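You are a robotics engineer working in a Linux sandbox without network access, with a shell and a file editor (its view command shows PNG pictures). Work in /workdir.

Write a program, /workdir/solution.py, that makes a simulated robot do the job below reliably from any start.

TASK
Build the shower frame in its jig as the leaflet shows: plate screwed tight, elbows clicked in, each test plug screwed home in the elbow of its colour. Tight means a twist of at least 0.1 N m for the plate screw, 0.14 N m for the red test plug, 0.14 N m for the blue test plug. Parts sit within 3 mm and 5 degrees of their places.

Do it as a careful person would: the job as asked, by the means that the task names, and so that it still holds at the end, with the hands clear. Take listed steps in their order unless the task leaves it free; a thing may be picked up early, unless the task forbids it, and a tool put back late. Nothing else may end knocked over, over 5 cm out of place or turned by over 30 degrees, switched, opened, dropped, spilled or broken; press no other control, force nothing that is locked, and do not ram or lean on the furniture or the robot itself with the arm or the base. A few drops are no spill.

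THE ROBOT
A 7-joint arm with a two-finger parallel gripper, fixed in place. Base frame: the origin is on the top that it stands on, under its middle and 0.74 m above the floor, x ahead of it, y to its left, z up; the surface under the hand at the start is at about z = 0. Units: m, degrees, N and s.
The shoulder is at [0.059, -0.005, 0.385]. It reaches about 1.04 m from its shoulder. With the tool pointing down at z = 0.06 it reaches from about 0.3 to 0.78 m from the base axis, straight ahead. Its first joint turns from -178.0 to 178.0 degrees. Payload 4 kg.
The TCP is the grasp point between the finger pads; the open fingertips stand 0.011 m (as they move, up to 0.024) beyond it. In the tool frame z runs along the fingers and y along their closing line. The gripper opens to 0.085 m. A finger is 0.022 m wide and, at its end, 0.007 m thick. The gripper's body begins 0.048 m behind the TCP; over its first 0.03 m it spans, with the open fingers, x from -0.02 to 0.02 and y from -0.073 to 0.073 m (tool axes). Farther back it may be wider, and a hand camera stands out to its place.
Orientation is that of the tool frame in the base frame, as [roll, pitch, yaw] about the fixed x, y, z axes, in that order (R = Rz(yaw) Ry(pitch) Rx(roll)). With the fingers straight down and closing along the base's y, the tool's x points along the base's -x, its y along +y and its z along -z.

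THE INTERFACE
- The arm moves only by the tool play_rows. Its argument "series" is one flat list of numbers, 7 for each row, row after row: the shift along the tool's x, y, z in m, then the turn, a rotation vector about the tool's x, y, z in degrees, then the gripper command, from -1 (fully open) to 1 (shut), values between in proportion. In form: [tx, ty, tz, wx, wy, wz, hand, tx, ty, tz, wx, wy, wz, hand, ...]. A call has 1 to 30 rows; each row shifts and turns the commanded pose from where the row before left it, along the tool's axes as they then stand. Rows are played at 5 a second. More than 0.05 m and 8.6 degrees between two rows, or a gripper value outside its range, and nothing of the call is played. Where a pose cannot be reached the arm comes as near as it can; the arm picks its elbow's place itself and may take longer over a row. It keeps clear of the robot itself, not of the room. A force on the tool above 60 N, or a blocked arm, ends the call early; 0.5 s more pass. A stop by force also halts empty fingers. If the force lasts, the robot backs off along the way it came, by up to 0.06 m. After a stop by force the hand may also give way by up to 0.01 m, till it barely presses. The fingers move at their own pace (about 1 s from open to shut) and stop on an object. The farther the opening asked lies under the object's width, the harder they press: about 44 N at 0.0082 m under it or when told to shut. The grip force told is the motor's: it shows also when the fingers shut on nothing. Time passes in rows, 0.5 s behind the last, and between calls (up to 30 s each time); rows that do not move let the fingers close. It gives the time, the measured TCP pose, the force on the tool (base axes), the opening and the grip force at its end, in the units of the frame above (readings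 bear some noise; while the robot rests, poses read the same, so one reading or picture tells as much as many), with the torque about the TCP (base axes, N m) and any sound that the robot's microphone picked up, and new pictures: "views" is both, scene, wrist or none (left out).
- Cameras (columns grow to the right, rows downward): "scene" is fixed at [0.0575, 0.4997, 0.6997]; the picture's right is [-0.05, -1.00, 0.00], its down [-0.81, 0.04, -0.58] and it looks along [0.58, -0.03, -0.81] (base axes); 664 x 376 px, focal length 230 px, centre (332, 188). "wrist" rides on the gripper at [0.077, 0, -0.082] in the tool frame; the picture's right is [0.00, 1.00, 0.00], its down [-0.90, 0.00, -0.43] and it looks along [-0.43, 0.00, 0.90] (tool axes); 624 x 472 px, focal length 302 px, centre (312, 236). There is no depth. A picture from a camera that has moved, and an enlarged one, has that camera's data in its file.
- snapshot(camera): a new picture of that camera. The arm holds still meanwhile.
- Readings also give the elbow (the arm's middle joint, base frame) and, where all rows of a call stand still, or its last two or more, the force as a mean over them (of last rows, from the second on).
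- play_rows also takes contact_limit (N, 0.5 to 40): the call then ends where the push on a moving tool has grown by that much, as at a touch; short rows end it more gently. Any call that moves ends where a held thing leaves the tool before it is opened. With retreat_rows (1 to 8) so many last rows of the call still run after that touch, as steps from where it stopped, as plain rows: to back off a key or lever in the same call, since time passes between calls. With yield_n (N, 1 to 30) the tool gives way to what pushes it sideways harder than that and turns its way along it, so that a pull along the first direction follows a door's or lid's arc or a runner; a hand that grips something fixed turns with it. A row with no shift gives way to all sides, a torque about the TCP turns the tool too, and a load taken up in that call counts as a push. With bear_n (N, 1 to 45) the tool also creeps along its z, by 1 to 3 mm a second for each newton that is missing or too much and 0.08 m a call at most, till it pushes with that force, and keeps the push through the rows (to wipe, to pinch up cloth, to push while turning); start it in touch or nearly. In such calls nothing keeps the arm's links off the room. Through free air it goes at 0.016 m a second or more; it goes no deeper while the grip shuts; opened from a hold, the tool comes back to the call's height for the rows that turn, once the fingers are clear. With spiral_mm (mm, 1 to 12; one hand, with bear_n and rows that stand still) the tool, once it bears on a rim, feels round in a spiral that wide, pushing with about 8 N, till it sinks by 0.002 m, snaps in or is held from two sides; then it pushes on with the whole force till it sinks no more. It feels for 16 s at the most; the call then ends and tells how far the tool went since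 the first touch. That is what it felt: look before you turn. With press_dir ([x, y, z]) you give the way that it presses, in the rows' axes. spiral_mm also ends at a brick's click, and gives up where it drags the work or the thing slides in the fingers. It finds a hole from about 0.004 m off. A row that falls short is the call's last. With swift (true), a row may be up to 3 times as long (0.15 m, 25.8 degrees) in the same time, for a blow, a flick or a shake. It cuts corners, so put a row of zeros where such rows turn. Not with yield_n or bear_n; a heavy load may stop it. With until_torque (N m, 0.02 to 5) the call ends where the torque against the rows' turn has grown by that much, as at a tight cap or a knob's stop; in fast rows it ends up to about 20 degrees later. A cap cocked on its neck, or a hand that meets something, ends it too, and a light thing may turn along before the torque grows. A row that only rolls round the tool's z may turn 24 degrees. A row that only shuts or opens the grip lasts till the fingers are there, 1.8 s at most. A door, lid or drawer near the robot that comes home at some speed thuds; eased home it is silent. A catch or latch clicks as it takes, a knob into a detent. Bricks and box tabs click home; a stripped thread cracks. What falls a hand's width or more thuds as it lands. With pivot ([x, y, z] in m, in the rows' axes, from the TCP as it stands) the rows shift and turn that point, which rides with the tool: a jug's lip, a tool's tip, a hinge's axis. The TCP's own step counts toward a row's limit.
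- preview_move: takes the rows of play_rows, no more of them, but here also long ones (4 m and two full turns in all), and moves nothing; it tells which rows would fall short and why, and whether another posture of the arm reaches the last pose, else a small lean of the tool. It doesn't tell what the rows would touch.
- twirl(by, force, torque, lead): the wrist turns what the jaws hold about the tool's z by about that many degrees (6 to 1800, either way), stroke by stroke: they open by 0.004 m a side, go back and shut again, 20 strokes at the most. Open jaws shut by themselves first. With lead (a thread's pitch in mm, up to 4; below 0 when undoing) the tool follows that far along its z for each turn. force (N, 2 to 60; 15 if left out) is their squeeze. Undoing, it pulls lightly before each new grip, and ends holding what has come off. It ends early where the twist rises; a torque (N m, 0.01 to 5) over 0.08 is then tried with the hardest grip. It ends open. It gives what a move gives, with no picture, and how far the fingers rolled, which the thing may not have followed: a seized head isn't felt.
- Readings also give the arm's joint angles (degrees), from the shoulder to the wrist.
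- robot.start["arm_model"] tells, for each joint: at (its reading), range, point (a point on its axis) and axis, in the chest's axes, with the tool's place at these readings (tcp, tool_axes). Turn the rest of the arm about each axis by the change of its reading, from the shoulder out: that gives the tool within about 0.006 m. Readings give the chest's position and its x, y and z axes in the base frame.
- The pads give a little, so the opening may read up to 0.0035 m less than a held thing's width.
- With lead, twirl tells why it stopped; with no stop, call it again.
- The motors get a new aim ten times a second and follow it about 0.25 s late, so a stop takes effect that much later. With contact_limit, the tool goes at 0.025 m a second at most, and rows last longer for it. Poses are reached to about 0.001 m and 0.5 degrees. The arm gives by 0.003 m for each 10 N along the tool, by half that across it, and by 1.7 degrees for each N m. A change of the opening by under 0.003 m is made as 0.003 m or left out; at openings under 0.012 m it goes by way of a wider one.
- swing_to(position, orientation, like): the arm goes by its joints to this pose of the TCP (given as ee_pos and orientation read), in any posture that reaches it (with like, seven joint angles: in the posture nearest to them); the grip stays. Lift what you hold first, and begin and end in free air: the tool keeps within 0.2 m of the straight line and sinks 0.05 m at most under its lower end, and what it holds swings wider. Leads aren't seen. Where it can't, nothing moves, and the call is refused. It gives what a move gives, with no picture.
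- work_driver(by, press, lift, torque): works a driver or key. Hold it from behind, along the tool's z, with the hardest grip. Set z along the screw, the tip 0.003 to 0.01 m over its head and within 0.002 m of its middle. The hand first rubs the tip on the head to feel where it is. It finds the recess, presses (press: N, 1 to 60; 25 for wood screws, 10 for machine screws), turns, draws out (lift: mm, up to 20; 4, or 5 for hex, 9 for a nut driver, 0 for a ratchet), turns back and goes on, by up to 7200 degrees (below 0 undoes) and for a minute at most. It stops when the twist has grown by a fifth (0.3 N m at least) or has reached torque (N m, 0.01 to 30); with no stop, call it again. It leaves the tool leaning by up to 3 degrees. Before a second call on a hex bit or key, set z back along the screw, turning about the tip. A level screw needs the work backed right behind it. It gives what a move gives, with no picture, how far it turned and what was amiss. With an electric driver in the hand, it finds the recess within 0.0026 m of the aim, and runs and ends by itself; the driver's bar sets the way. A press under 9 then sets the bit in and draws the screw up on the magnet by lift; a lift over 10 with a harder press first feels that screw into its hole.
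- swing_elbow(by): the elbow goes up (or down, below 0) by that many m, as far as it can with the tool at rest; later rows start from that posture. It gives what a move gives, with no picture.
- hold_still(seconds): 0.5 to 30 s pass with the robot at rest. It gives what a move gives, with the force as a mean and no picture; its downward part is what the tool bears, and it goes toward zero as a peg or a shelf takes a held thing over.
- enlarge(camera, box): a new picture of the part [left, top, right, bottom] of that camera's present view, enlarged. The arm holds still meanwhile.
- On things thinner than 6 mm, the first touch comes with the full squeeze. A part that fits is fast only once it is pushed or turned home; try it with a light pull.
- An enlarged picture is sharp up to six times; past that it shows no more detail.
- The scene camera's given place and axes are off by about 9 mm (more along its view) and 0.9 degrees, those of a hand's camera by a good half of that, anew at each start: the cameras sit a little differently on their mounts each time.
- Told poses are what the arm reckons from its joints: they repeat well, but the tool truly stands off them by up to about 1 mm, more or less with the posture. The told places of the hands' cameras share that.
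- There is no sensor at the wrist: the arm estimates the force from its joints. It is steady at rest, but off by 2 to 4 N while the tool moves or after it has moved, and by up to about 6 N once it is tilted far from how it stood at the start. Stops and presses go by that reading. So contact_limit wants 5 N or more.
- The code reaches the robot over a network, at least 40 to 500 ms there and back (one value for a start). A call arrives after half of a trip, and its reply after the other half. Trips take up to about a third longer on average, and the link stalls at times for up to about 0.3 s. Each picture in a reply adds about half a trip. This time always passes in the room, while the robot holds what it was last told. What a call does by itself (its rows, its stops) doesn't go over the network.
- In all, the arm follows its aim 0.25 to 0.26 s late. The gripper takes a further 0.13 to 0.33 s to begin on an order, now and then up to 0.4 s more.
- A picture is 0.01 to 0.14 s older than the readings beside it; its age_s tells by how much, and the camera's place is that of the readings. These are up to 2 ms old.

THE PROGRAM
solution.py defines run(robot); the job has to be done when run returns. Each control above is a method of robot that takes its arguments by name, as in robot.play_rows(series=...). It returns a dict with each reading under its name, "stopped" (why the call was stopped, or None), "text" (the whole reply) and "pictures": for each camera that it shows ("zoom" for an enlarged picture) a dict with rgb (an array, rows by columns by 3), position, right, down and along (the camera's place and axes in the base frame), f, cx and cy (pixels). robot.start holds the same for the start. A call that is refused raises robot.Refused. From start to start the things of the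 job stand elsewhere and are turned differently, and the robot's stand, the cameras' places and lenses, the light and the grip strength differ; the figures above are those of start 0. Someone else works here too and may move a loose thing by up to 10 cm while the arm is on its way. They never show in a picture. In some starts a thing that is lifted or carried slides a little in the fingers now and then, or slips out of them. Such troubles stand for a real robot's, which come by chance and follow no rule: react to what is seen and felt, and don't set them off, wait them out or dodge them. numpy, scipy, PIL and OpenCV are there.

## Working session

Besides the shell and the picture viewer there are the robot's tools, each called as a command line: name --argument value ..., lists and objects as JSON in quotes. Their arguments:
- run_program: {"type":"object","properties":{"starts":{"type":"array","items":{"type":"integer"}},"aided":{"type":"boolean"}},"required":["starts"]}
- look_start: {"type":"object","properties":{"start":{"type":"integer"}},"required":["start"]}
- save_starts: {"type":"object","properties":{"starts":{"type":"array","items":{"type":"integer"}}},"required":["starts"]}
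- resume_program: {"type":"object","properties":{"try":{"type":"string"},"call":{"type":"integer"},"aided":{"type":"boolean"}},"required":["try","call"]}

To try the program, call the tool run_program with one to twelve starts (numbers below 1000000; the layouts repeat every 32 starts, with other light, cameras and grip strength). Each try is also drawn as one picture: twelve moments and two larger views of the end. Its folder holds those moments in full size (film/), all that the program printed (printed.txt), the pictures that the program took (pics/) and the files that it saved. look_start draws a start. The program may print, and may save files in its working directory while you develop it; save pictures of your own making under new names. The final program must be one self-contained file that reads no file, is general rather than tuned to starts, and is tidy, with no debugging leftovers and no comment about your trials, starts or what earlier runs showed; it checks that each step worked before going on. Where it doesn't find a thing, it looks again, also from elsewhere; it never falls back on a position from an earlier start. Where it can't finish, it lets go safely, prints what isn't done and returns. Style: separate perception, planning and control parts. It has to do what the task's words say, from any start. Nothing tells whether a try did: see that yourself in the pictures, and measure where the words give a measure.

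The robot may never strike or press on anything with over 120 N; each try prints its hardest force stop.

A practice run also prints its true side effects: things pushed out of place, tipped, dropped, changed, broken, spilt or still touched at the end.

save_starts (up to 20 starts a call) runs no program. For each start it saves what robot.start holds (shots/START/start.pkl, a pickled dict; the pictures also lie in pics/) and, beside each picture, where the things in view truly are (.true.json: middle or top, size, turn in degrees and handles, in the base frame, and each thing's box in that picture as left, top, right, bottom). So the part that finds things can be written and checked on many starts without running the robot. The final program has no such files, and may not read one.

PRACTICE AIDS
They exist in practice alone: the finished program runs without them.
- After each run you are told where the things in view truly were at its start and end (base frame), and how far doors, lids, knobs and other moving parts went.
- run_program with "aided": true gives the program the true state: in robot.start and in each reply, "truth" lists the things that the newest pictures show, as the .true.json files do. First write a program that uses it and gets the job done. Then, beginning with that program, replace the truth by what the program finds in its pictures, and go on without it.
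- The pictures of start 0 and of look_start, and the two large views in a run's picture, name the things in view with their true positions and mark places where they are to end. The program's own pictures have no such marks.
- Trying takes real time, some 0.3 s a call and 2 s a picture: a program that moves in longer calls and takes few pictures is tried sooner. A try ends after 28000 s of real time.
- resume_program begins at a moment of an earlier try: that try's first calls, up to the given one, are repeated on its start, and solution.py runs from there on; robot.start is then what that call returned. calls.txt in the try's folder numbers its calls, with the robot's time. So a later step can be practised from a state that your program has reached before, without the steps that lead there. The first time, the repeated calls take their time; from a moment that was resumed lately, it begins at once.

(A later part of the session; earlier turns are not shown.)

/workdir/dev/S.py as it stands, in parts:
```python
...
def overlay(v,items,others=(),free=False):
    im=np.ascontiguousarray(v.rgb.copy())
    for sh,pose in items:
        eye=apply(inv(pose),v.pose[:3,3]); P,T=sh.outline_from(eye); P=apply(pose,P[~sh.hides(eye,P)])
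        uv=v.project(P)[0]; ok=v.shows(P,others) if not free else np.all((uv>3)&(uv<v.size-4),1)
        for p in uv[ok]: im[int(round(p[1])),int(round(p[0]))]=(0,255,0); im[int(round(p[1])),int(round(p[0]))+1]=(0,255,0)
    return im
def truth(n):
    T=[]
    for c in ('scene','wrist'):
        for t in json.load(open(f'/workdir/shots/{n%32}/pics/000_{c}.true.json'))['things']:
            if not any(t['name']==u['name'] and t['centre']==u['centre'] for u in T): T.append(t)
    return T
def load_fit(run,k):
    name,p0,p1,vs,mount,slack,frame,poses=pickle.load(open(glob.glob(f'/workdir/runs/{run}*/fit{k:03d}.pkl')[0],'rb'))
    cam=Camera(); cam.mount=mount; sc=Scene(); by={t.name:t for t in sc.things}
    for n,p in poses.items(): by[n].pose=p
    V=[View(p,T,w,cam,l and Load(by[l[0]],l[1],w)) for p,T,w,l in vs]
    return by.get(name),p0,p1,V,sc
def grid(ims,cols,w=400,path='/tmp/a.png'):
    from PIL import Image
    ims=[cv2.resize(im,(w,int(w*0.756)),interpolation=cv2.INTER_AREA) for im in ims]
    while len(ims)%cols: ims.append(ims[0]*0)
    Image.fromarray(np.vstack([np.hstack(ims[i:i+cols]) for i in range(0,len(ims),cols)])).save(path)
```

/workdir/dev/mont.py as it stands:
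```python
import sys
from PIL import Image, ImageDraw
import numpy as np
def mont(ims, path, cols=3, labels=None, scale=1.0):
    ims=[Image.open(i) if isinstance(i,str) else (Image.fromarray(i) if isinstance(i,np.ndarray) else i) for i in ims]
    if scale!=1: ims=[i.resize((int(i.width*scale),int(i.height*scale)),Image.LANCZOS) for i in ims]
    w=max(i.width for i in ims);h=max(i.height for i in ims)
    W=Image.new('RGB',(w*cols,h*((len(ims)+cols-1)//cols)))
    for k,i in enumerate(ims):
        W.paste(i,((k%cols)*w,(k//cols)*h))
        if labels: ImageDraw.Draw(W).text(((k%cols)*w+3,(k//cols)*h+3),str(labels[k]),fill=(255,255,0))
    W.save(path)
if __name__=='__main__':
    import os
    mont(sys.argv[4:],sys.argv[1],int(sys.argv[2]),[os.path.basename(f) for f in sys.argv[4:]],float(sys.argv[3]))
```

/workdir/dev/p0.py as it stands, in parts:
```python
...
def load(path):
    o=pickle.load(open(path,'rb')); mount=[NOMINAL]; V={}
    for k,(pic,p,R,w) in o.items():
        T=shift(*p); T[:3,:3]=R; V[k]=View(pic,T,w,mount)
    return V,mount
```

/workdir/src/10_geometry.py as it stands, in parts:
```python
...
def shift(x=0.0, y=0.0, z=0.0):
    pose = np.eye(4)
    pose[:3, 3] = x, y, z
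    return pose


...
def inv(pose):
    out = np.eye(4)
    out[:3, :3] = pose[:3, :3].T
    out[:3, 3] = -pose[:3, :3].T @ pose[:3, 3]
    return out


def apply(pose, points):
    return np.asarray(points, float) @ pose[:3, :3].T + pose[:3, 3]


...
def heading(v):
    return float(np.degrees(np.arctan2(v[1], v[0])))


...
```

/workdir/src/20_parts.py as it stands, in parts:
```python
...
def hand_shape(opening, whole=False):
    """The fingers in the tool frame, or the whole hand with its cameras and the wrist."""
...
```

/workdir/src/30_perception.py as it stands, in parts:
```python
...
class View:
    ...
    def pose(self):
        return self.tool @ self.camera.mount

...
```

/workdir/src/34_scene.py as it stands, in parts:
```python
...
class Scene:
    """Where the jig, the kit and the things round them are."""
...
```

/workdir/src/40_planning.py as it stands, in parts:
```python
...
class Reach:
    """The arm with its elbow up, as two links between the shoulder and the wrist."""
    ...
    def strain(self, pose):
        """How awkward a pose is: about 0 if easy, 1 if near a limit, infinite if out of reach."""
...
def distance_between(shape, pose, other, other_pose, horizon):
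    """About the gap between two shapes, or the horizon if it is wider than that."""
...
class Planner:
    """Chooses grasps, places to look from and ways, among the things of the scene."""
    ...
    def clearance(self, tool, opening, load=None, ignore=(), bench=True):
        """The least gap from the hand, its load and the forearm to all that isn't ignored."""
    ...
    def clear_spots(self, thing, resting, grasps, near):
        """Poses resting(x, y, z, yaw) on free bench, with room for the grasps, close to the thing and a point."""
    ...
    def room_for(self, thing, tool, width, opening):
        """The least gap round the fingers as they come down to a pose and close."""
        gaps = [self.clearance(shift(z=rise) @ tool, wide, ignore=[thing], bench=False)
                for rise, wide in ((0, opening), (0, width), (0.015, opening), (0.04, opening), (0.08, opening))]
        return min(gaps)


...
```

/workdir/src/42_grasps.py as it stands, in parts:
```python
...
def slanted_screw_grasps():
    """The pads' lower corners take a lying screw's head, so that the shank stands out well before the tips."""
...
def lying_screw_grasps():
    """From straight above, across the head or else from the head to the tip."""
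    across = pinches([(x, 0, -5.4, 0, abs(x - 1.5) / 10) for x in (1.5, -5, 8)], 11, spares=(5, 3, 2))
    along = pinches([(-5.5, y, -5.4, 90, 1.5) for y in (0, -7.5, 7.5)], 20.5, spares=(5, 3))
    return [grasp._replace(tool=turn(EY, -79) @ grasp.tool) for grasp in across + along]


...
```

```bash
cd /workdir && cat src/40_planning.py src/42_grasps.py src/50_control.py
```

```text
# =============================================================================
# Planning: what the arm can reach, what the hand would hit, and ways between poses
# =============================================================================

FULL_OPENING = 0.085


def paced(poses, step):
    """Rows along a chain of poses that start and end gently, at most step metres each."""
    costs = [1e-9]
    for a, b in zip(poses, poses[1:]):
        distance, angle = gap(a, b)
        rolled = angle_between(a[:3, 2], b[:3, 2]) < 0.05 and distance < 0.01 * MM
        costs.append(max(distance / step, angle / (16 if rolled else min(8, 300 * step)), 1e-9))
    marks = np.cumsum(costs)
    count = int(np.ceil(marks[-1] + 2))
    speed = np.minimum(1, np.minimum(np.arange(count) + 1, count - np.arange(count)) / 3)
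    rows = []
    for mark in np.cumsum(speed) / speed.sum() * marks[-1]:
        i = int(np.clip(np.searchsorted(marks, mark), 1, len(poses) - 1))
        rows.append(blend(poses[i - 1], poses[i], np.clip(1 - (marks[i] - mark) / costs[i], 0, 1)))
    return rows


class Reach:
    """The arm with its elbow up, as two links between the shoulder and the wrist."""

    def __init__(self, start):
        model = start["arm_model"]
        points = np.array(model["point"]) + start["chest position"]
        self.shoulder = np.r_[points[0, :2], points[1, 2]]
        self.upper = np.linalg.norm(points[3] - points[1])
        self.fore = np.linalg.norm(points[5] - points[3])
        self.hand = np.linalg.norm(np.array(model["tcp"]) - model["point"][5])

    def to_polar(self, pose):
        """Radius, azimuth, height, roll and the two parts of the lean, as the first joint sees them."""
        offset = pose[:3, 3] - self.shoulder
        azimuth = heading(offset)
        local = turn(EZ, -azimuth) @ pose
        lean = unit(np.cross(-EZ, local[:3, 2])) * np.radians(angle_between(-EZ, local[:3, 2]))
        roll = heading((twist([0, 0, 0, *-lean]) @ local)[:3, 0])
        return np.array([np.hypot(*offset[:2]), azimuth, pose[2, 3], roll, *np.degrees(lean[:2])])

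    def from_polar(self, polar):
        radius, azimuth, height, roll, *lean = polar
        return (flat(*self.shoulder[:2], height, azimuth) @ twist([radius, 0, 0, *np.radians(lean), 0])
                @ tool_down((0, 0, 0), roll))

    def arc(self, a, b, wound=0.0):
        """Poses from a to b round the first joint, so that the wrist never winds past its end."""
        ends = self.to_polar(a), self.to_polar(b)
        if abs(wound) > 90:
            ends[0][3] = wound + wrap(ends[0][3] - wound)
        change = np.abs(ends[1] - ends[0])
        count = int(max(gap(a, b)[0] / 0.02, change[[1, 4, 5]].max() / 3, change[3] / 8)) + 2
        return [self.from_polar(polar) for polar in np.linspace(*ends, count)]

    def posture(self, pose):
        """About the joint angles for a pose, with the places of the elbow and the wrist; None out of reach."""
        wrist = pose[:3, 3] - self.hand * pose[:3, 2]
        offset = wrist - self.shoulder
        span = np.linalg.norm(offset)
        cosine = (span ** 2 - self.upper ** 2 - self.fore ** 2) / (2 * self.upper * self.fore)
        if not np.cos(np.radians(142)) < cosine < np.cos(np.radians(16)):
            return None
        fold = np.arccos(cosine)
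        lean = np.arccos(offset[2] / span) - np.arctan2(self.fore * np.sin(fold), self.upper + self.fore * cosine)
        upper = turn(EZ, heading(offset)) @ turn(EY, np.degrees(lean))
        hand = inv(upper @ turn(EY, np.degrees(fold))) @ pose @ turn(EZ, 180)
        side = wrap(heading(hand[:3, 2]), 180)
        bend = np.degrees(np.arctan2((turn(EZ, -side) @ hand)[0, 2], hand[2, 2]))
        roll = heading((turn(EY, -bend) @ turn(EZ, -side) @ hand)[:3, 0])
        joints = np.array([heading(offset), np.degrees(lean), 0, np.degrees(fold), -side, bend, -roll])
        return joints, self.shoulder + self.upper * upper[:3, 2], wrist

    def strain(self, pose):
        """How awkward a pose is: about 0 if easy, 1 if near a limit, infinite if out of reach."""
        posture = self.posture(pose)
        if posture is None:
            return np.inf
        azimuth, _, _, fold, side, bend, roll = posture[0]
        winding = max(abs(wrap(side + roll)), abs(self.to_polar(pose)[3]))
        if winding > 160 or abs(bend) > 108 or abs(azimuth) > 125:
            return np.inf
        return float(ramp(winding, 90, 160) ** 2 * 3 + ramp(fold, 135, 142) + ramp(fold, 40, 16)
                     + ramp(abs(bend), 85, 108) + ramp(abs(side) * abs(np.sin(np.radians(bend))), 20, 70))


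def distance_between(shape, pose, other, other_pose, horizon):
    """About the gap between two shapes, or the horizon if it is wider than that."""
    nearest = horizon
    for a, b, relative in ((shape, other, inv(other_pose) @ pose), (other, shape, inv(pose) @ other_pose)):
        points = apply(relative, a.probes)
        low, high = b.bounds
        if np.any(points.min(0) > high + horizon) or np.any(points.max(0) < low - horizon):
            return horizon
        points = points[np.all((points > low - horizon) & (points < high + horizon), axis=1)]
        if len(points):
            nearest = min(nearest, b.distance(points).min())
    return nearest


class Planner:
    """Chooses grasps, places to look from and ways, among the things of the scene."""

    HORIZON = 0.02

    def __init__(self, reach, scene):
        self.reach, self.scene = reach, scene

    def clearance(self, tool, opening, load=None, ignore=(), bench=True):
        """The least gap from the hand, its load and the forearm to all that isn't ignored."""
        scene, posture = self.scene, self.reach.posture(tool)
        if posture is None:
            return -np.inf
        moving = [(hand_shape(round(opening, 3), True), tool)]
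        if load:
            moving.append((load.thing.shape, tool @ load.hold))
        standing = scene.bodies(*ignore, load and load.thing)
        if scene.jig.pose is not None:
            standing.append((scene.room, scene.jig.pose))
        gaps = [distance_between(*a, *b, self.HORIZON) for a in moving for b in standing]
        forearm = np.linspace(posture[1], posture[2], 6)
        gaps += [shape.distance(apply(inv(pose), forearm)).min() - 0.06 for shape, pose in standing
                 if shape in (scene.room, scene.leaflet.shape)]
        if bench:
            gaps += [apply(pose, shape.probes)[:, 2].min() - scene.level for shape, pose in moving]
        return min(gaps)

    def is_free(self, poses, margin, *state, **options):
        return (all(np.isfinite(self.reach.strain(pose)) for pose in poses[1:])
                and all(self.clearance(pose, *state, **options) >= margin for pose in poses))

    def cruising_height(self, tool, opening, load):
        """The height of the TCP at which the hand and its load pass over anything loose on the bench."""
        lowest = apply(tool, hand_shape(round(opening, 3), True).probes)[:, 2].min()
        if load:
            lowest = min(lowest, apply(tool @ load.hold, load.thing.shape.probes)[:, 2].min())
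        return self.scene.level + 0.085 + tool[2, 3] - lowest

    def climb(self, pose, height, *state):
        """A chain of poses from a pose up to a height, if need be out from under something."""
        top = shift(z=max(0, height - pose[2, 3])) @ pose
        margin = min(self.clearance(pose, *state) - 1 * MM, 3 * MM)
        outward = unit(pose[:3, 3] * (1, 1, 0))
        for aside in (0, 0.02, 0.04, 0.07, -0.03, -0.06):
            for first in ((0.005, 0.025) if aside else (0,)):
                low = shift(z=min(first, top[2, 3] - pose[2, 3])) @ pose
                chain = [pose, low, shift(*(aside * outward)) @ low, shift(*(aside * outward)) @ top]
                if self.is_free(sampled(chain), margin, *state):
                    return chain
        return None

    def route(self, start, goal, opening, load=None, wound=0.0):
        """Legs, each a chain of poses, that lead from start to goal without touching anything."""
        state = opening, load
        floor = max(self.cruising_height(pose, *state) for pose in (start, goal))
        margin = min(0.015, *(self.clearance(pose, *state) - 1 * MM for pose in (start, goal)))
        near = gap(start, goal)[0] < 0.06 and gap(start, goal)[1] < 20
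        if near and self.is_free(sampled([start, goal]), margin, *state):
            return [[start, goal]]
        for height in floor + np.array([0, 0.03, 0.06, 0.1, 0.15, 0.22]):
            up, down = self.climb(start, height, *state), self.climb(goal, height, *state)
            if up is None or down is None:
                continue
            ends = [self.reach.to_polar(pose) for pose in (up[-1], down[-1])]
            for radius in (None, 0.42, 0.34, 0.5):
                stops = [] if radius is None else [self.reach.from_polar([radius, *end[1:]]) for end in ends]
                stops = [up[-1], *stops, down[-1]]
                arc = [pose for a, b in zip(stops, stops[1:]) for pose in self.reach.arc(a, b, wound * (a is up[-1]))]
                reachable = [pose for pose in arc if self.reach.posture(pose)]
                if len(reachable) == len(arc) and all(self.clearance(pose, *state) > 0.012 for pose in arc):
                    return [leg for leg in (up, arc, down[::-1]) if gap(leg[0], leg[-1]) > (0.1 * MM, 0) or leg is arc]
        raise Trouble("found no free way for the hand")

    def viewpoints(self, point, distance, near, mount):
        """Poses from which the camera sees a point from above, those nearest to a given pose first."""
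        options = []
        azimuth = heading(point - self.reach.shoulder)
        for roll, lean in itertools.product(range(-120, 121, 30), (0, -20, 20, -40)):
            tool = self.reach.from_polar([0.4, azimuth, 0, roll, 0, lean])
            tool[:3, 3] = point - tool[:3, :3] @ (mount[:3, 3] + distance * turn(EY, -17)[:3, 2])
            cost = self.reach.strain(tool) + abs(lean) / 25 + gap(near, tool)[1] / 120
            options.append((cost, len(options), tool))
        return (tool for cost, _, tool in sorted(options)
                if np.isfinite(cost) and self.clearance(tool, FULL_OPENING) > 0.015)

    def choose(self, thing, grasps, seats):
        """The easiest grasp with which a thing can be taken and put on one of its seats."""
        options = []
        for grasp, seat in itertools.product(grasps, seats):
            strain = sum(self.reach.strain(pose @ grasp.tool) for pose in (thing.pose, seat))
            options.append((grasp.cost + strain, len(options), grasp, seat))
        best = None
        for cost, _, grasp, seat in sorted(options):
            if not np.isfinite(cost) or best and best[0] <= cost:
                break
            for spare in grasp.spares:
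                opening = grasp.width + 2 * spare
                room = self.room_for(thing, thing.pose @ grasp.tool, grasp.width, opening)
                if room > 0.7 * MM:
                    room = min(room, self.room_for(thing, seat @ grasp.tool, grasp.width, grasp.width + 8 * MM))
                total = cost + 3 * ramp(min(room, spare), 5 * MM, 0) ** 2
                if room > 0.7 * MM and (not best or total < best[0]):
                    best = total, grasp, seat, opening
        if not best:
            raise Trouble(f"found no way to take the {thing.name}")
        return best[1:]

    def can_take(self, thing, grasps, seats):
        try:
            return bool(self.choose(thing, grasps, seats))
        except Trouble:
            return False

    def clear_spots(self, thing, resting, grasps, near):
        """Poses resting(x, y, z, yaw) on free bench, with room for the grasps, close to the thing and a point."""
        options = []
        for radius, azimuth, yaw in itertools.product((0.33, 0.4, 0.47, 0.54), range(-100, 91, 8), range(0, 360, 30)):
            x, y, _ = apply(turn(EZ, azimuth), (radius, 0, 0)) + self.reach.shoulder
            pose = resting(x, y, self.scene.level, azimuth + yaw)
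            way = np.linalg.norm(pose[:3, 3] - thing.middle) + np.linalg.norm(pose[:3, 3] - near)
            options.append((3 * way + min(self.reach.strain(pose @ grasp.tool) for grasp in grasps), len(options), pose))
        free = (pose for cost, _, pose in sorted(options) if np.isfinite(cost)
                and self.scene.vacant(apply(pose, thing.shape.probes)[:, :2], thing).all()
                and all(distance_between(thing.shape, pose, *body, 0.03) >= 0.03 for body in self.scene.bodies(thing))
                and any(self.room_for(thing, pose @ grasp.tool, grasp.width, grasp.width + 0.02) > 0.012 for grasp in grasps))
        return list(itertools.islice(free, 12))

    def room_for(self, thing, tool, width, opening):
        """The least gap round the fingers as they come down to a pose and close."""
        gaps = [self.clearance(shift(z=rise) @ tool, wide, ignore=[thing], bench=False)
                for rise, wide in ((0, opening), (0, width), (0.015, opening), (0.04, opening), (0.08, opening))]
        return min(gaps)


def sampled(chain):
    """Poses close enough together along a chain to check it for collisions."""
    poses = chain[:1]
    for a, b in zip(chain, chain[1:]):
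        count = int(np.ceil(max(gap(a, b)[0] / 0.015, gap(a, b)[1] / 5) - 1e-6))
        poses += [blend(a, b, (i + 1) / count) for i in range(count)]
    return poses


Grasp = collections.namedtuple("Grasp", "tool width spares cost")
Load = collections.namedtuple("Load", "thing hold width")


def pinches(spots, width, leans=(0,), spares=(10, 6, 3.5)):
    """Grasps in a thing's axes that close across it. A spot is (x, y, z of the fingertips, yaw, cost)."""
    grasps = []
    for (x, y, z, yaw, cost), flip, lean in itertools.product(spots, (0, 180), leans):
        tips = flat(x * MM, y * MM, z * MM, yaw + flip) @ shift(z=8 * MM * abs(np.sin(np.radians(lean))))
        tool = tips @ turn(EY, lean) @ tool_down((0, 0, fingertip(width * MM)), 0)
        grasps.append(Grasp(tool, width * MM, [spare * MM for spare in spares], cost + abs(lean) / 25))
    return grasps


LEANS = (0, 12, -12, 24, -24, 36, -36)


def stud_grasps():
    return pinches([(0, 0, 38, 0, 0), (0, 0, 46, 0, 0.7)], 38, LEANS)


def noggin_grasps():
    return pinches([(0, 0, 7, 0, 0), (0, 0, 17, 0, 0.7), (20, 0, 7, 0, 1), (-20, 0, 7, 0, 1)], 45, LEANS)


def plate_grasps():
    across = pinches([(0, 0, 4, 0, 0), (15, 0, 4, 0, 0.5), (-15, 0, 4, 0, 0.5)], 52, LEANS, (8, 4, 2.5))
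    flanges = pinches([(0, 24.9, 5, 0, 1), (0, -24.9, 5, 0, 1.3)], 2.2, LEANS, (8, 6))
    return across + flanges


def slanted_screw_grasps():
    """The pads' lower corners take a lying screw's head, so that the shank stands out well before the tips."""
    grasps, depth = [], 3 * MM
    for slant, cost in ((50, 0), (46, 0.4), (42, 1)):
        sine, cosine = np.sin(np.radians(slant)), np.cos(np.radians(slant))
        aside = 11 * MM + (depth * cosine - 5.6 * MM) / sine
        tool = (shift(z=1.7 * MM) @ turn(EY, slant - 79) @ tool_down((0, 0, 0), 180)
                @ shift(aside, 0, depth - fingertip(11 * MM)))
        grasps.append(Grasp(tool, 11 * MM, (5 * MM, 3 * MM), cost))
    return grasps


def upright_screw_grasps(yaws):
    return pinches([(0, 0, -2.7, yaw, 0) for yaw in yaws], 11, spares=(4, 3))


def lying_screw_grasps():
    """From straight above, across the head or else from the head to the tip."""
    across = pinches([(x, 0, -5.4, 0, abs(x - 1.5) / 10) for x in (1.5, -5, 8)], 11, spares=(5, 3, 2))
    along = pinches([(-5.5, y, -5.4, 90, 1.5) for y in (0, -7.5, 7.5)], 20.5, spares=(5, 3))
    return [grasp._replace(tool=turn(EY, -79) @ grasp.tool) for grasp in across + along]


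def elbow_grasps():
    return pinches([(90, 0, 4, 0, 0), (72, 0, 4, 0, 0.5), (50, 0, 4, 0, 1)], 15, LEANS)


def plug_grasps():
    return pinches([(0, 0, 18, 0, 0)], 9.6, LEANS) + pinches([(0, 0, 13, 90, 0.3)], 33.4, LEANS, (7, 4))


# =============================================================================
# Control: the arm, the fingers and the hand's camera
# =============================================================================

class Arm:
    """Turns poses into rows and keeps the newest readings."""

    def __init__(self, robot):
        self.robot = robot
        self.order = -1.0
        self._note(robot.start)
        self.aim = self.pose

    def follow(self, poses, rest=0, **options):
        """Plays a row for each pose and then still rows. Tells whether the arm got through."""
        poses = list(poses)
        poses += (poses[-1:] or [self.aim]) * rest
        for first in range(0, len(poses), 30):
            series, chain = [], [self.aim]
            for pose in poses[first:first + 30]:
                step = inv(self.aim) @ pose
                along, about = step[:3, 3].round(4), np.degrees(rotvec(step)).round(2)
                self.aim = self.aim @ twist([*along, *np.radians(about)])
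                series += [*along, *about, self.order]
                chain.append(self.aim)
            self._note(self.robot.play_rows(series=[float(v) for v in series], **options))
            distance, angle = gap(self.aim, self.pose)
            if self.stopped or distance > 8 * MM or angle > 3:
                self.aim = nearest_on(chain, self.pose)
                return False
        return True

    def move(self, goal, step=0.04, rest=0, **options):
        """Goes to a pose in a straight line."""
        return self.follow(paced([self.aim, goal], step), rest, **options)

    def trust_readings(self):
        """At rest in free air, draws the reckoned aim towards the pose that is read."""
        share = np.clip(gap(self.aim, self.pose)[0] / (1.5 * MM), 0.25, 0.9)
        position = blend(self.aim, self.pose, share)[:3, 3]
        self.aim = blend(self.aim, self.pose, 0.3)
        self.aim[:3, 3] = position

    def settle(self, goal):
        """Goes to a pose in free air, a second time if it lands beside it."""
        for _ in range(3):
            self.move(goal, 0.008, rest=1)
            self.trust_readings()
            if np.hypot(*(goal - self.pose)[:2, 3]) < 0.7 * MM:
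                return

    def grip(self, opening):
        order = float(np.clip(1 - 2 * opening / FULL_OPENING, -1, 1))
        if order != self.order or abs(opening - self.opening) > 2 * MM:
            self.order = order
            self.follow([], rest=1)

    def call(self, control, **arguments):
        """Uses a control that moves the arm by itself and returns its reply's text."""
        self._note(getattr(self.robot, control)(**arguments))
        self.aim = self.pose
        return self.reply["text"]

    def picture(self, box=None):
        if box is None:
            return self.robot.snapshot(camera="wrist")["pictures"]["wrist"]
        return self.robot.enlarge(camera="wrist", box=box)["pictures"]["zoom"]

    def _note(self, reply):
        self.reply = reply
        self.pose = shift(*reply["ee_pos"])
        self.pose[:3, :3] = Rotation.from_euler("xyz", reply["orientation"], degrees=True).as_matrix()
        self.opening = reply["gripper_width"]
        self.force = np.array(reply.get("mean force", reply["force"]))
        self.stopped = reply.get("stopped")


def nearest_on(chain, pose):
    """Where on a chain of commanded poses the arm has stopped, or its own pose if that is far off."""
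    options = [blend(a, b, share) for a, b in zip(chain, chain[1:]) for share in np.linspace(0, 1, 9)]
    best = min(options, key=lambda option: np.dot(gap(option, pose), (1, MM)))
    return best if np.dot(gap(best, pose), (1, MM)) < 5 * MM else pose
```

```bash
cd /workdir && cat src/60_skills.py dev/hook.py dev/build.py
```

```text
# =============================================================================
# Skills: looking, finding, picking up and putting down
# =============================================================================

class Looker:
    """Takes the hand about by free ways and keeps the scene up to date."""

    def __init__(self, robot):
        self.arm, self.camera, self.scene = Arm(robot), Camera(), Scene()
        self.reach = Reach(robot.start)
        self.planner = Planner(self.reach, self.scene)
        self.first_picture = robot.start["pictures"]["wrist"]
        self.load, self.overview, self.specks = None, [], []

    def travel(self, goal):
        """Takes the hand to a pose by a free way."""
        arm = self.arm
        for _ in range(3):
            joints = arm.reply["joint angles"]
            legs = self.planner.route(arm.aim, goal, arm.opening, self.load, joints[4] + joints[6])
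            if arm.follow([pose for leg in legs for pose in paced(leg, 0.03 if self.load else 0.042)], rest=2):
                self.check_load()
                return arm.trust_readings()
            self.check_load()
        raise Trouble(f"the arm didn't get through: {arm.stopped or 'it fell short'}")

    def check_load(self):
        if self.load and self.arm.opening < self.load.width - min(4 * MM, self.load.width / 2):
            thing, hold, _ = self.load
            thing.pose, self.load = self.arm.pose @ hold, None
            thing.pose[2, 3], thing.lost = self.scene.level, True
            raise Trouble(f"the {thing.name} has left the fingers")

    def look(self, point=None, radius=None):
        """A view from where the hand is, enlarged round a point if a radius is given."""
        state = self.arm.pose, self.arm.opening, self.camera, self.load
        box = radius and View(self.first_picture, *state).box_round(point + np.vstack([np.eye(3), -np.eye(3)]) * radius)
        return View(self.arm.picture(box), *state)

    def look_at(self, thing):
        """A view that is enlarged if the thing is small."""
        return self.look() if thing.size > 0.06 else self.look(thing.middle, thing.size / 2 + 8 * MM)

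    def look_down_at(self, point, distance, radius=None):
        """A view from about straight over a point."""
        for spot in self.planner.viewpoints(point, distance, self.arm.aim, self.camera.mount):
            self.arm.grip(FULL_OPENING)
            self.travel(spot)
            return self.look(point, radius)
        raise Trouble("found no place to look from")

    def sweep(self, azimuths, roll, leans):
        for azimuth, lean in zip(azimuths, itertools.cycle(leans)):
            self.travel(self.reach.from_polar([0.36, azimuth, 0.36, roll, lean, -10]))
            self.overview.append(self.look())

    def overlook(self):
        """Sweeps the camera over the whole bench, there and back."""
        scene, self.overview = self.scene, []
        self.arm.grip(FULL_OPENING)
        self.sweep((80, 50, 20, -10), 90, (18, 0))
        jig = scene.jig.pose
        if jig is None:
            matches = scene.chart(self.overview).match(scene.jig.pattern, scene.jig.yaws, scene.vacant, 1)
            jig = matches[0][1] if matches else np.eye(4)
        ahead = heading(jig[:3, 0])
        self.sweep(np.arange(-40, ahead - 71, -30), 90, (0,))
        self.sweep(np.linspace(ahead - 75, min(ahead + 78, 85), 6), -90, (-18, -18, 0, -18, -8, -8))

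    def survey(self):
        """Calibrates the camera and finds the jig and the kit."""
        arm, scene = self.arm, self.scene
        arm.move(shift(z=max(0, 0.36 - arm.pose[2, 3])) @ arm.pose)
        self.overlook()
        scene.level = self.camera.calibrate(self.overview)
        chart = scene.chart(self.overview)
        if not scene.search(chart, scene.jig):
            raise Trouble("can't find the jig")
        for thing in scene.things:
            if thing.pattern and thing.pose is None:
                scene.search(chart, thing)
        self.specks = scene.specks(chart)

    def views_round(self, point, distance, count=3):
        """Views of a spot from a few sides."""
        views = []
        for spot in self.planner.viewpoints(point, distance, self.arm.aim, self.camera.mount):
            if len(views) < count and all(gap(spot, view.tool)[1] > 55 for view in views):
                self.travel(spot)
                views.append(self.look())
        return views

    def hunt(self, thing):
        """Looks for a thing round where it was last, and then all over the bench."""
        scene, last = self.scene, thing.pose
        thing.pose, thing.lost = None, False
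        self.arm.grip(FULL_OPENING)
        if thing in scene.screws:
            return self.hunt_screw(thing, last)
        if last is not None:
            views = self.views_round(last[:3, 3], 0.36)
            if views and scene.search(scene.chart(views, last[:2, 3], (0.33, 0.33)), thing):
                return
        self.overlook()
        if not scene.search(scene.chart(self.overview), thing):
            raise Trouble(f"can't find the {thing.name}")

    def hunt_screw(self, screw, last):
        """Takes a close look at one speck on the bench after another."""
        scene = self.scene

        def specks():
            if last is not None:
                yield from scene.specks(scene.chart(self.views_round(last[:3, 3], 0.27), last[:2, 3], (0.2, 0.2)))[:4]
            while self.specks:
                yield self.specks.pop(0)
            self.overlook()
            yield from scene.specks(scene.chart(self.overview))

        for point in specks():
            if scene.vacant(point[None, :2])[0] and scene.search_screw(screw, point, [self.look_down_at(point, 0.17, 0.025)]):
                return
        raise Trouble(f"can't find the {screw.name}")

    def refit(self, thing, views, reach, height=1.0, frame=None):
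        """Corrects a thing's pose, which may be off by reach and height millimetres. Tells whether it showed."""
        others = self.scene.bodies(thing, self.load and self.load.thing)
        slack = (reach * MM, reach * MM, height * MM, 0, 0, min(15, np.degrees(2 * reach * MM / thing.size)))
        found = fit(thing.shape, thing.pose, views, slack, others, shift(*thing.middle) if frame is None else frame)
        if found.support > thing.sure and found.count > 30:
            thing.pose = found.pose
            return True
        return False

    def sight(self, thing, tool):
        """Views a thing from near, if it can be done with the hand turned like the given tool pose."""
        distance, mount = 0.15 + 0.5 * thing.size, self.camera.mount
        spots = [shift(*(thing.middle - apply(tool, mount[:3, 3] + scale * distance * turn(EY, -22)[:3, 2]))) @ tool
                 for scale in (1, 1.15, 0.9, 1.4)]
        for spot in itertools.chain(spots, self.planner.viewpoints(thing.middle, distance, tool, mount)):
            if self.planner.is_free([spot, spot], 0.015, FULL_OPENING):
                self.arm.grip(FULL_OPENING)
                self.travel(spot)
                return self.look_at(thing)
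        raise Trouble(f"found no place from which to look at the {thing.name}")


class Handler(Looker):
    """Picks things up and sets them down."""

    def approach(self, thing, grasps, seats):
        """Finds a thing and brings the open fingers over it. Returns the grasp, the seat and the height."""
        for _ in range(3):
            if thing.pose is None or thing.lost:
                self.hunt(thing)
            thing.lost = True
            views = [self.sight(thing, thing.pose @ self.planner.choose(thing, grasps, seats)[0].tool)]
            if not self.refit(thing, views, 8, 1.5):
                continue
            grasp, seat, opening = self.planner.choose(thing, grasps, seats)
            tool = thing.pose @ grasp.tool
            rise = (apply(thing.pose, thing.shape.probes)[:, 2].max() + 0.012
                    - apply(tool, hand_shape(round(opening, 3)).probes)[:, 2].min())
            self.arm.grip(opening)
            self.travel(shift(z=rise) @ tool)
            if self.refit(thing, [self.look_at(thing)], 3):
                thing.lost = False
                return grasp, seat, rise
        raise Trouble(f"the {thing.name} isn't where it was seen")

    def pick(self, thing, grasps, seats, feel=False, height=0.012):
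        """Takes a thing up so that it can go on one of the seats. Returns that seat's number.

        With feel, the fingertips go down till they touch what the thing lies on.
        """
        arm = self.arm
        grasp, seat, rise = self.approach(thing, grasps, seats)
        tool = thing.pose @ grasp.tool
        arm.settle(shift(z=rise) @ tool)
        if arm.move(shift(z=4 * MM * feel) @ tool, 0.005, contact_limit=9) and feel:
            arm.move(shift(z=-3 * MM) @ tool, 0.0015, contact_limit=6)
            thing.pose[2, 3] += np.clip((arm.pose - tool)[2, 3], -1.5 * MM, 1.5 * MM)
        if (arm.pose - tool)[2, 3] > 3 * MM:
            raise Trouble(f"the fingers met something on their way down to the {thing.name}")
        self.lift(thing, grasp.width, height)
        return [other is seat for other in seats].index(True)

    def lift(self, thing, width, height=0.012):
        """Shuts the fingers on a thing, raises it a little and sees how it sits."""
        arm = self.arm
        arm.grip(0)
        if abs(arm.opening + 1.2 * MM - width) > 3 * MM:
            raise Trouble(f"the fingers closed to {arm.opening / MM:.0f} mm on the {thing.name}")
        self.load = Load(thing, inv(arm.pose) @ thing.pose, arm.opening)
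        arm.move(shift(z=height) @ arm.aim, 0.008, rest=1)
        self.weigh_up(self.look_at_load())

    def look_at_load(self):
        self.check_load()
        self.load.thing.pose = self.arm.pose @ self.load.hold
        return self.look_at(self.load.thing)

    def weigh_up(self, view):
        """Sees how the load sits in the fingers, where it may have slid."""
        thing, hold, width = self.load
        pads = view.tool @ shift(z=fingertip(view.opening) - min(0.01, width / 3))
        found = fit(thing.shape, view.tool @ hold, [view], (1 * MM, 1.5 * MM, 1 * MM, 1.5, 1.5, 1.5), frame=pads)
        slide = 2.5 * MM if thing.size < 0.03 else 12 * MM
        slid = fit(thing.shape, found.pose, [view], (slide, 1 * MM, slide, 1, 10, 1), frame=pads)
        found = slid if slid.support > found.support + (0.15 if thing.size < 0.03 else 0.03) else found
        if found.support < thing.sure:
            raise Trouble(f"can't make out the {thing.name} in the fingers")
        self.load = Load(thing, inv(view.tool) @ found.pose, width)

    def straighten(self, tip):
        """Takes a round load to hang along the fingers, its tip where it was seen, if it nearly does."""
        hold = self.load.hold
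        if angle_between(hold[:3, 2], -EZ) < 4:
            straight = tool_down((0, 0, 0), heading(hold[:3, 0]))
            self.load = self.load._replace(hold=shift(*(apply(hold, tip) - apply(straight, tip))) @ straight)

    def line_up(self, seat, height, guides, peeks=()):
        """Brings the load to a height over seat(), which follows the guides as they are seen again."""
        views = []
        for peek in peeks:
            spots = [shift(*np.multiply(peek, scale)) @ shift(z=height) @ seat() @ inv(self.load.hold)
                     for scale in (1, 0.7, 0.4)]
            for spot in [spot for spot in spots if self.planner.is_free([spot, spot], 0.015, self.arm.opening, self.load)][:1]:
                self.travel(spot)
                views.append(self.look())
        self.travel(shift(z=height) @ seat() @ inv(self.load.hold))
        views.append(self.look_at_load())
        self.weigh_up(views[-1])
        for guide in guides:
            self.refit(guide, views, 2, frame=seat() if len(guides) == 1 else None)

    def lower(self, seat, entry, offsets, force=10, above=1.5 * MM):
        """Sets the load on its seat, slowly from the entry height on. Returns the seat as it was felt.

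        Where the load is pushed aside on its way it follows that push; where it meets a rim it tries beside it.
        """
        arm, offsets, followed = self.arm, list(offsets), 0
        place = seat @ shift(*(np.array(offsets.pop(0)) * MM))
        while True:
            tool = place @ inv(self.load.hold)
            arm.settle(shift(z=entry) @ tool)
            arm.move(shift(z=-2.5 * MM) @ tool, 0.002, contact_limit=force)
            self.check_load()
            left = arm.pose @ self.load.hold - place
            if left[2, 3] < above:
                return place
            if np.hypot(*left[:2, 3]) > 0.9 * MM and followed < 3:
                place, followed = shift(*(1.3 * left[:2, 3])) @ place, followed + 1
            elif offsets:
                place = seat @ shift(*(np.array(offsets.pop(0)) * MM))
            else:
                raise Trouble(f"the {self.load.thing.name} stays {left[2, 3] / MM:.0f} mm over its seat")

    def drive_home(self, thing, axis, home, tips, opening, pitch, torque):
        """Turns a screw or plug that stands in its thread till it is tight.

        home is its height when it is in, and tips the height of the fingertips over its origin. They stay
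        a little higher than that at the end, so as not to rub on what lies below.
        """
        arm, start = self.arm, thing.pose[2, 3]
        for _ in range(6):
            lowest = home + tips + 1.2 * MM + fingertip(opening - 8 * MM)
            height = max(thing.pose[2, 3] + tips + fingertip(opening - 8 * MM), lowest)
            tool = tool_down((*axis[:2], height), heading(arm.aim[:3, 0]))
            arm.settle(tool)
            turns = np.clip((height - lowest) / pitch, 1.5, 3)
            lead = np.clip((arm.pose[2, 3] - lowest) / turns, 0.02 * MM, pitch)
            tight = "rose to the torque" in arm.call("twirl", by=360 * turns, lead=lead / MM, torque=torque)
            self.refit(thing, [self.look_at(thing)], 0.3, 4)
            if tight:
                return

    def let_go(self, spare=4 * MM):
        """Opens the fingers and rises clear of the load."""
        arm, (thing, hold, _) = self.arm, self.load
        thing.pose, self.load = arm.pose @ hold, None
        arm.grip(min(FULL_OPENING, max(arm.opening + 2 * spare + 2 * MM, 13 * MM)))
        arm.move(shift(z=0.05) @ arm.aim, 0.02)
# ---- development harness (never part of the final program)
import pickle, sys, traceback, os, time, base64, zlib
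np.set_printoptions(suppress=True, linewidth=200, precision=2)
RESUME = None
STOP = None
def log(*a):
    with open('log.txt', 'a') as f: print(*a, file=f)
def show(p):
    return f"({p[0,3]*1e3:.1f} {p[1,3]*1e3:.1f} {p[2,3]*1e3:.1f} y{heading(p[:3,0]):.2f} t{angle_between(p[:3,2],EZ):.1f})"
class Spy:
    def __init__(s, robot): s._r = robot; s.start = robot.start; s.Refused = robot.Refused; s.n = 0
    def __getattr__(s, name):
        def f(**k):
            s.n += 1
            r = getattr(s._r, name)(**k)
            if 'ee_pos' in r:
                o = {a: b for a, b in k.items() if a != 'series'}
                extra = [l for l in r['text'].splitlines() if l.split(':')[0] not in KNOWN]
                log(f"  #{s.n} {name} {len(k.get('series', []))//7} {o or ''} t{r['time_s']} {np.round(np.array(r['ee_pos'])*1e3,1).tolist()} {r['orientation']} F{r['force']} T{r['torque']} w{r['gripper_width']*1e3:.1f} q{np.round(r['joint angles']).astype(int).tolist()} ez{r['elbow'][2]:.2f}", *extra)
            return r
        return f
KNOWN = {'time_s','ee_pos','orientation','force','mean force','torque','gripper_width','gripper_force','joint angles','elbow','chest position','chest axes',"joints allow a turn about the tool's z of"}
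_fit = fit; FITS = [0]; B = [None]
def fit(shape, pose, views, slack, others=(), frame=None, free=False):
    r = _fit(shape, pose, views, slack, others, frame, free)
    who = sys._getframe(1).f_code.co_name
    if not free and (len(views) < 5 and who != '<genexpr>' or r.support > 0.5):
        name = ([t.name for t in B[0].scene.things if t.shape is shape] + ['?'])[0]
        d = inv(pose) @ r.pose; FITS[0] += 1
        if len(views) < 5 and r.support > 0.15 or who in ('refit', 'weigh_up'):
            log(f" fit{FITS[0]} {who} {name} s{r.support:.2f} n{r.count} {show(r.pose)} d{d[:3,3]*1e3}{np.degrees(rotvec(d))}")
            pickle.dump((name, pose, r.pose, [(v.picture, v.tool, v.opening, v.load and (v.load.thing.name, v.load.hold)) for v in views], B[0].camera.mount, slack, frame,
                         {t.name: t.pose for t in B[0].scene.things}), open(f'fit{FITS[0]:03d}.pkl', 'wb'))
    return r
def save_state(b, spy, i):
    st = dict(n=spy.n, i=i, mount=b.camera.mount, aim=b.arm.aim, order=b.arm.order, reach=b.reach.__dict__,
              things=[(t.name, t.pose, t.in_place) for t in b.scene.things], studs=[t.name for t in b.scene.studs],
              scene={k: getattr(b.scene, k) for k in ('level', 'bench_colour')}, lens=b.first_picture, specks=b.specks,
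              load=b.load and (b.load.thing.name, b.load.hold, b.load.width),
              overview=[(v.picture, v.tool, v.opening) for v in b.overview])
    pickle.dump(st, open(f'state{i:02d}.pkl', 'wb'))
def run(robot):
    spy = Spy(robot); first = 0
    if RESUME:
        st = pickle.load(open(RESUME, 'rb'))
        Reach.__init__ = lambda s, start: s.__dict__.update(st['reach'])
        spy.start = dict(robot.start, pictures={'wrist': st['lens']})
    b = B[0] = Builder(spy)
    if RESUME:
        spy.n, first = st['n'], st['i']; b.camera.mount, b.arm.aim, b.arm.order = st['mount'], st['aim'], st['order']
        by = {t.name: t for t in b.scene.things}
        for n, p, ip in st['things']: by[n].pose, by[n].in_place = p, ip
        b.scene.studs = [by[n] for n in st['studs']]; b.scene.__dict__.update(st['scene'])
        b.overview = [View(p, T, w, b.camera) for p, T, w in st['overview']]
        b.specks = st.get('specks', [])
        if st['load']: b.load = Load(by[st['load'][0]], *st['load'][1:])
    try:
        for i, (name, step) in enumerate(b.steps()):
            if i < first: continue
            if i: save_state(b, spy, i)
            if i == STOP: break
            log(f'=== {i} {name} (call {spy.n}, cpu {time.process_time():.0f})'); step()
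            if i == 0:
                pickle.dump([(v.picture, v.tool, v.opening) for v in b.overview], open('survey.pkl', 'wb'))
                log('level', b.scene.level, *[f'\n   {t.name} {show(t.pose) if t.pose is not None else None}' for t in b.scene.things])
        else: save_state(b, spy, i + 1)
    except Exception:
        log(traceback.format_exc()); print(traceback.format_exc().splitlines()[-1])
"""python dev/build.py [extra.py ...] [NAME=value ...]: src/*.py (+ extras) -> solution.py"""
import glob,sys,pickle
text=''.join(open(f).read() for f in sorted(glob.glob('/workdir/src/*.py')))
for f in sys.argv[1:]:
    if f.startswith('@'):
        run,i=f[1:].split(':'); d=glob.glob(f'/workdir/runs/{run}*')[0]; p=f'{d}/state{int(i):02d}.pkl'
        text+=f'\nRESUME={p!r}\n'; print('try',d.split('/')[-1],'call',pickle.load(open(p,'rb'))['n'])
    elif '=' in f: text+='\n'+f+'\n'
    else: text+='\n\n'+open(f).read()
open('/workdir/solution.py','w').write(text)
compile(text,'solution.py','exec')
```

```bash
cd /workdir && cat dev/S.py; ls runs/021*
```

```text
import glob,pickle,time,sys,json
exec(''.join(open(f).read() for f in sorted(glob.glob('/workdir/src/*.py'))))
from mont import mont
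np.set_printoptions(suppress=True,linewidth=170,precision=2)
def survey_of(path,cache={}):
    import os
    cam=Camera(); V=[View(p,T,w,cam) for p,T,w in pickle.load(open(path+'/survey.pkl','rb'))]
    if os.path.exists(path+'/cal.pkl'): cam.mount,z=pickle.load(open(path+'/cal.pkl','rb'))
    else: z=cam.calibrate(V); pickle.dump((cam.mount,z),open(path+'/cal.pkl','wb'))
    return V,z
def overlay(v,items,others=(),free=False):
    im=np.ascontiguousarray(v.rgb.copy())
    for sh,pose in items:
        eye=apply(inv(pose),v.pose[:3,3]); P,T=sh.outline_from(eye); P=apply(pose,P[~sh.hides(eye,P)])
        uv=v.project(P)[0]; ok=v.shows(P,others) if not free else np.all((uv>3)&(uv<v.size-4),1)
        for p in uv[ok]: im[int(round(p[1])),int(round(p[0]))]=(0,255,0); im[int(round(p[1])),int(round(p[0]))+1]=(0,255,0)
    return im
def truth(n):
    T=[]
    for c in ('scene','wrist'):
        for t in json.load(open(f'/workdir/shots/{n%32}/pics/000_{c}.true.json'))['things']:
            if not any(t['name']==u['name'] and t['centre']==u['centre'] for u in T): T.append(t)
    return T
def load_fit(run,k):
    name,p0,p1,vs,mount,slack,frame,poses=pickle.load(open(glob.glob(f'/workdir/runs/{run}*/fit{k:03d}.pkl')[0],'rb'))
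    cam=Camera(); cam.mount=mount; sc=Scene(); by={t.name:t for t in sc.things}
    for n,p in poses.items(): by[n].pose=p
    V=[View(p,T,w,cam,l and Load(by[l[0]],l[1],w)) for p,T,w,l in vs]
    return by.get(name),p0,p1,V,sc
def grid(ims,cols,w=400,path='/tmp/a.png'):
    from PIL import Image
    ims=[cv2.resize(im,(w,int(w*0.756)),interpolation=cv2.INTER_AREA) for im in ims]
    while len(ims)%cols: ims.append(ims[0]*0)
    Image.fromarray(np.vstack([np.hstack(ims[i:i+cols]) for i in range(0,len(ims),cols)])).save(path)
calls.txt
film
film.png
fit001.pkl
fit002.pkl
fit003.pkl
fit004.pkl
fit005.pkl
fit006.pkl
fit007.pkl
fit008.pkl
fit009.pkl
fit010.pkl
fit011.pkl
fit012.pkl
fit013.pkl
fit014.pkl
fit015.pkl
fit016.pkl
fit017.pkl
log.txt
pics
printed.txt
solution.py
state07.pkl
state08.pkl
state09.pkl
```

```bash
cd /workdir/dev && cat >> S.py <<'E'
def load_state(run,i):
    st=pickle.load(open(glob.glob(f'/workdir/runs/{run}*/state{i:02d}.pkl')[0],'rb'))
    sc=Scene(); by={t.name:t for t in sc.things}
    for n,p,ip in st['things']: by[n].pose,by[n].in_place=p,ip
    sc.__dict__.update(st['scene']); r=Reach.__new__(Reach); r.__dict__.update(st['reach'])
    return st,sc,Planner(r,sc)
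E
cat > t16.py <<'E'
from S import *
st,sc,pl=load_state('021',9)
th,p0,p1,V,_=load_fit('021',17)
s=sc.screws[1]; s.pose=p1
print(apply(inv(sc.leaflet.pose),p1[:3,3])*1e3, heading((inv(sc.leaflet.pose)@p1)[:3,2]))
seats=pl.clear_spots(s, lying_screw, slanted_screw_grasps()[:1], sc.stand.middle); print(len(seats))
for g in lying_screw_grasps():
    T=s.pose@g.tool
    print(round(pl.reach.strain(T),2), [round(pl.room_for(s,T,g.width,g.width+2*sp)*1e3,1) for sp in g.spares], round(pl.clearance(T,g.width+.006,ignore=[s,sc.leaflet],bench=False)*1e3,1))
grid([overlay(V[0],[(s.shape,p1)])],1,600)
E
python t16.py
```

```text
[  35.51 -245.91    6.35] 160.50106949956856
12
inf [np.float64(-14.5), np.float64(-12.7), np.float64(-11.9)] 20.0
0.0 [np.float64(-14.5), np.float64(-12.7), np.float64(-11.9)] 20.0
inf [np.float64(-15.9), np.float64(-15.2), np.float64(-14.3)] 20.0
0.0 [np.float64(-15.9), np.float64(-15.2), np.float64(-14.3)] 20.0
inf [np.float64(-12.0), np.float64(-10.5), np.float64(-9.7)] 20.0
0.0 [np.float64(-12.0), np.float64(-10.5), np.float64(-9.7)] 20.0
0.06 [np.float64(-19.0), np.float64(-19.0)] 20.0
0.0 [np.float64(-23.0), np.float64(-23.0)] 20.0
0.07 [np.float64(-22.0), np.float64(-22.0)] 20.0
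0.0 [np.float64(-25.1), np.float64(-25.1)] 20.0
0.05 [np.float64(-12.3), np.float64(-12.3)] 20.0
0.0 [np.float64(-21.0), np.float64(-21.0)] 20.0
```

View /workdir/runs/021_start0/film.png

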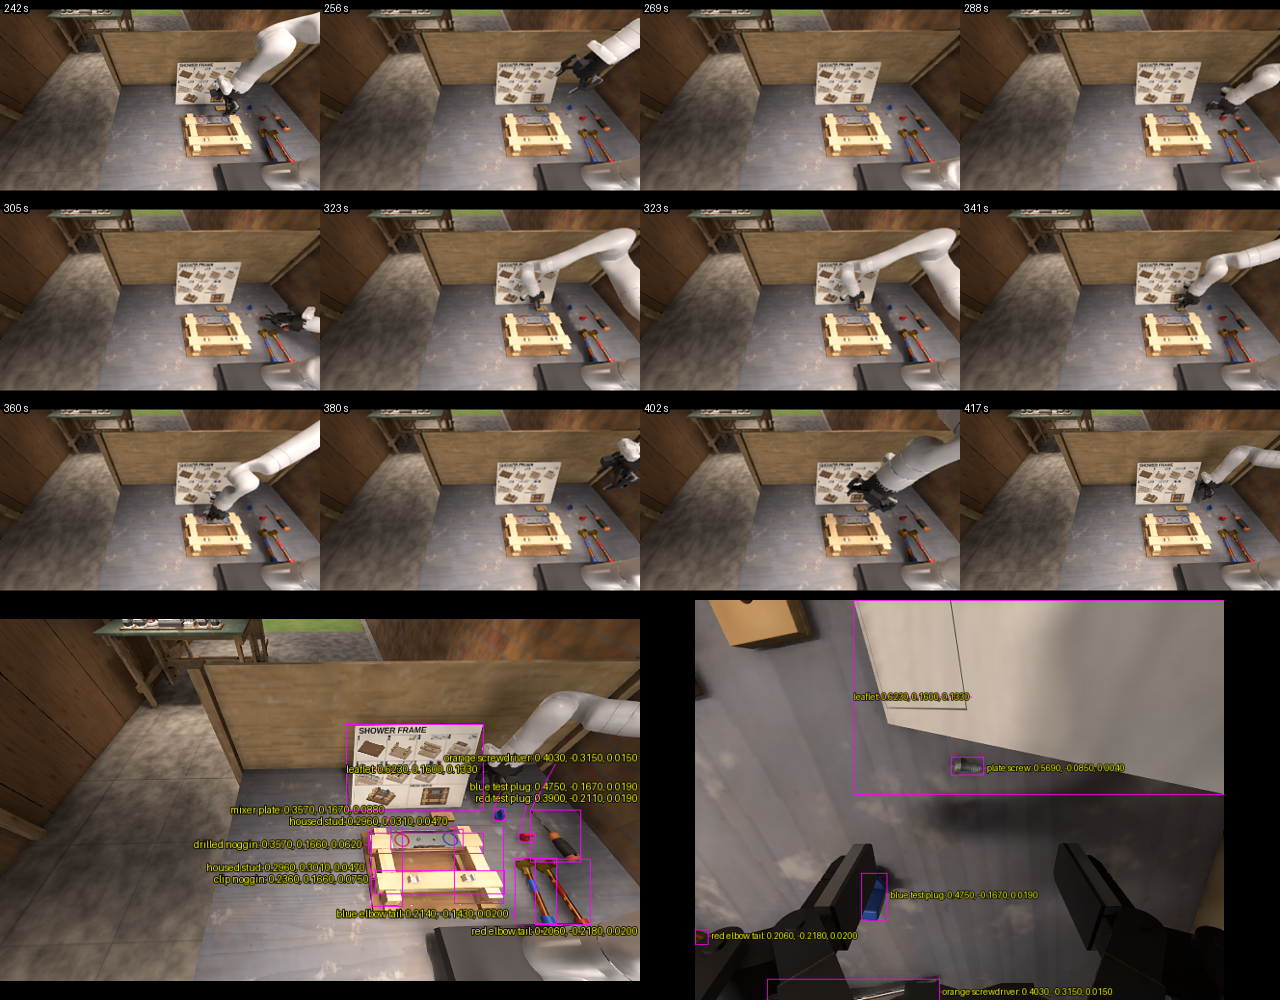

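```bash
cd /workdir/dev && cat > t16.py <<'E'
from S import *
st,sc,pl=load_state('021',9)
th,p0,p1,V,_=load_fit('021',17)
s=sc.screws[1]; s.pose=p1
for g in slanted_screw_grasps():
    T=s.pose@g.tool
    print(T[:3,2],T[:3,0],round(pl.reach.strain(T),2), [round(pl.room_for(s,T,g.width,g.width+2*sp)*1e3,1) for sp in g.spares])
    H=hand_shape(0.021,True)
    for r in (0,0.04,0.08): print([(t.name,round(distance_between(H,shift(z=r)@T,t.shape,t.pose,0.02)*1e3,1)) for t in sc.things if t is not s and distance_between(H,shift(z=r)@T,t.shape,t.pose,0.02)<0.02])
grid([overlay(V[0],[(s.shape,p1)])],1,500)
for n in range(32):
    T=truth(n); L=[t for t in T if t['name']=='leaflet']; J=[t for t in T if 'jig' in t['name']]
    if n==0: print(L,J, [t for t in T if 'screw' in t['name']])
E
python t16.py
```

```text
[ 0.72 -0.26 -0.64] [ 0.61 -0.21  0.77] 0.0 [np.float64(-4.1), np.float64(-2.4)]
[('leaflet', np.float64(-4.1)), ('second stud', np.float64(18.6)), ('screw stand', np.float64(18.4))]
[('leaflet', np.float64(9.4))]
[('leaflet', np.float64(18.5))]
[ 0.68 -0.24 -0.69] [ 0.65 -0.23  0.72] 0.0 [np.float64(-4.2), np.float64(-2.5)]
[('leaflet', np.float64(-4.2))]
[('leaflet', np.float64(9.8))]
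[('leaflet', np.float64(18.3))]
[ 0.63 -0.22 -0.74] [ 0.7  -0.25  0.67] 0.0 [np.float64(-3.6), np.float64(-2.6)]
[('leaflet', np.float64(-3.6))]
[('leaflet', np.float64(10.2))]
[('leaflet', np.float64(18.2))]
[{'name': 'leaflet', 'centre': [0.623, 0.16, 0.133], 'size': [0.42, 0.193, 0.265], 'yaw': -90.0, 'tilt': 0, 'foot_top_z': [0.0, 0.265], 'box': [359, 109, 492, 198]}] [] [{'name': 'plate screw', 'centre': [0.569, -0.085, 0.004], 'size': [0.011, 0.011, 0.02], 'yaw': -20.0, 'tilt': 79, 'foot_top_z': [-0.003, 0.012]}, {'name': 'plate screw', 'centre': [0.429, -0.133, 0.004], 'size': [0.011, 0.011, 0.02], 'yaw': -22.0, 'tilt': 79, 'foot_top_z': [-0.004, 0.013]}]
```

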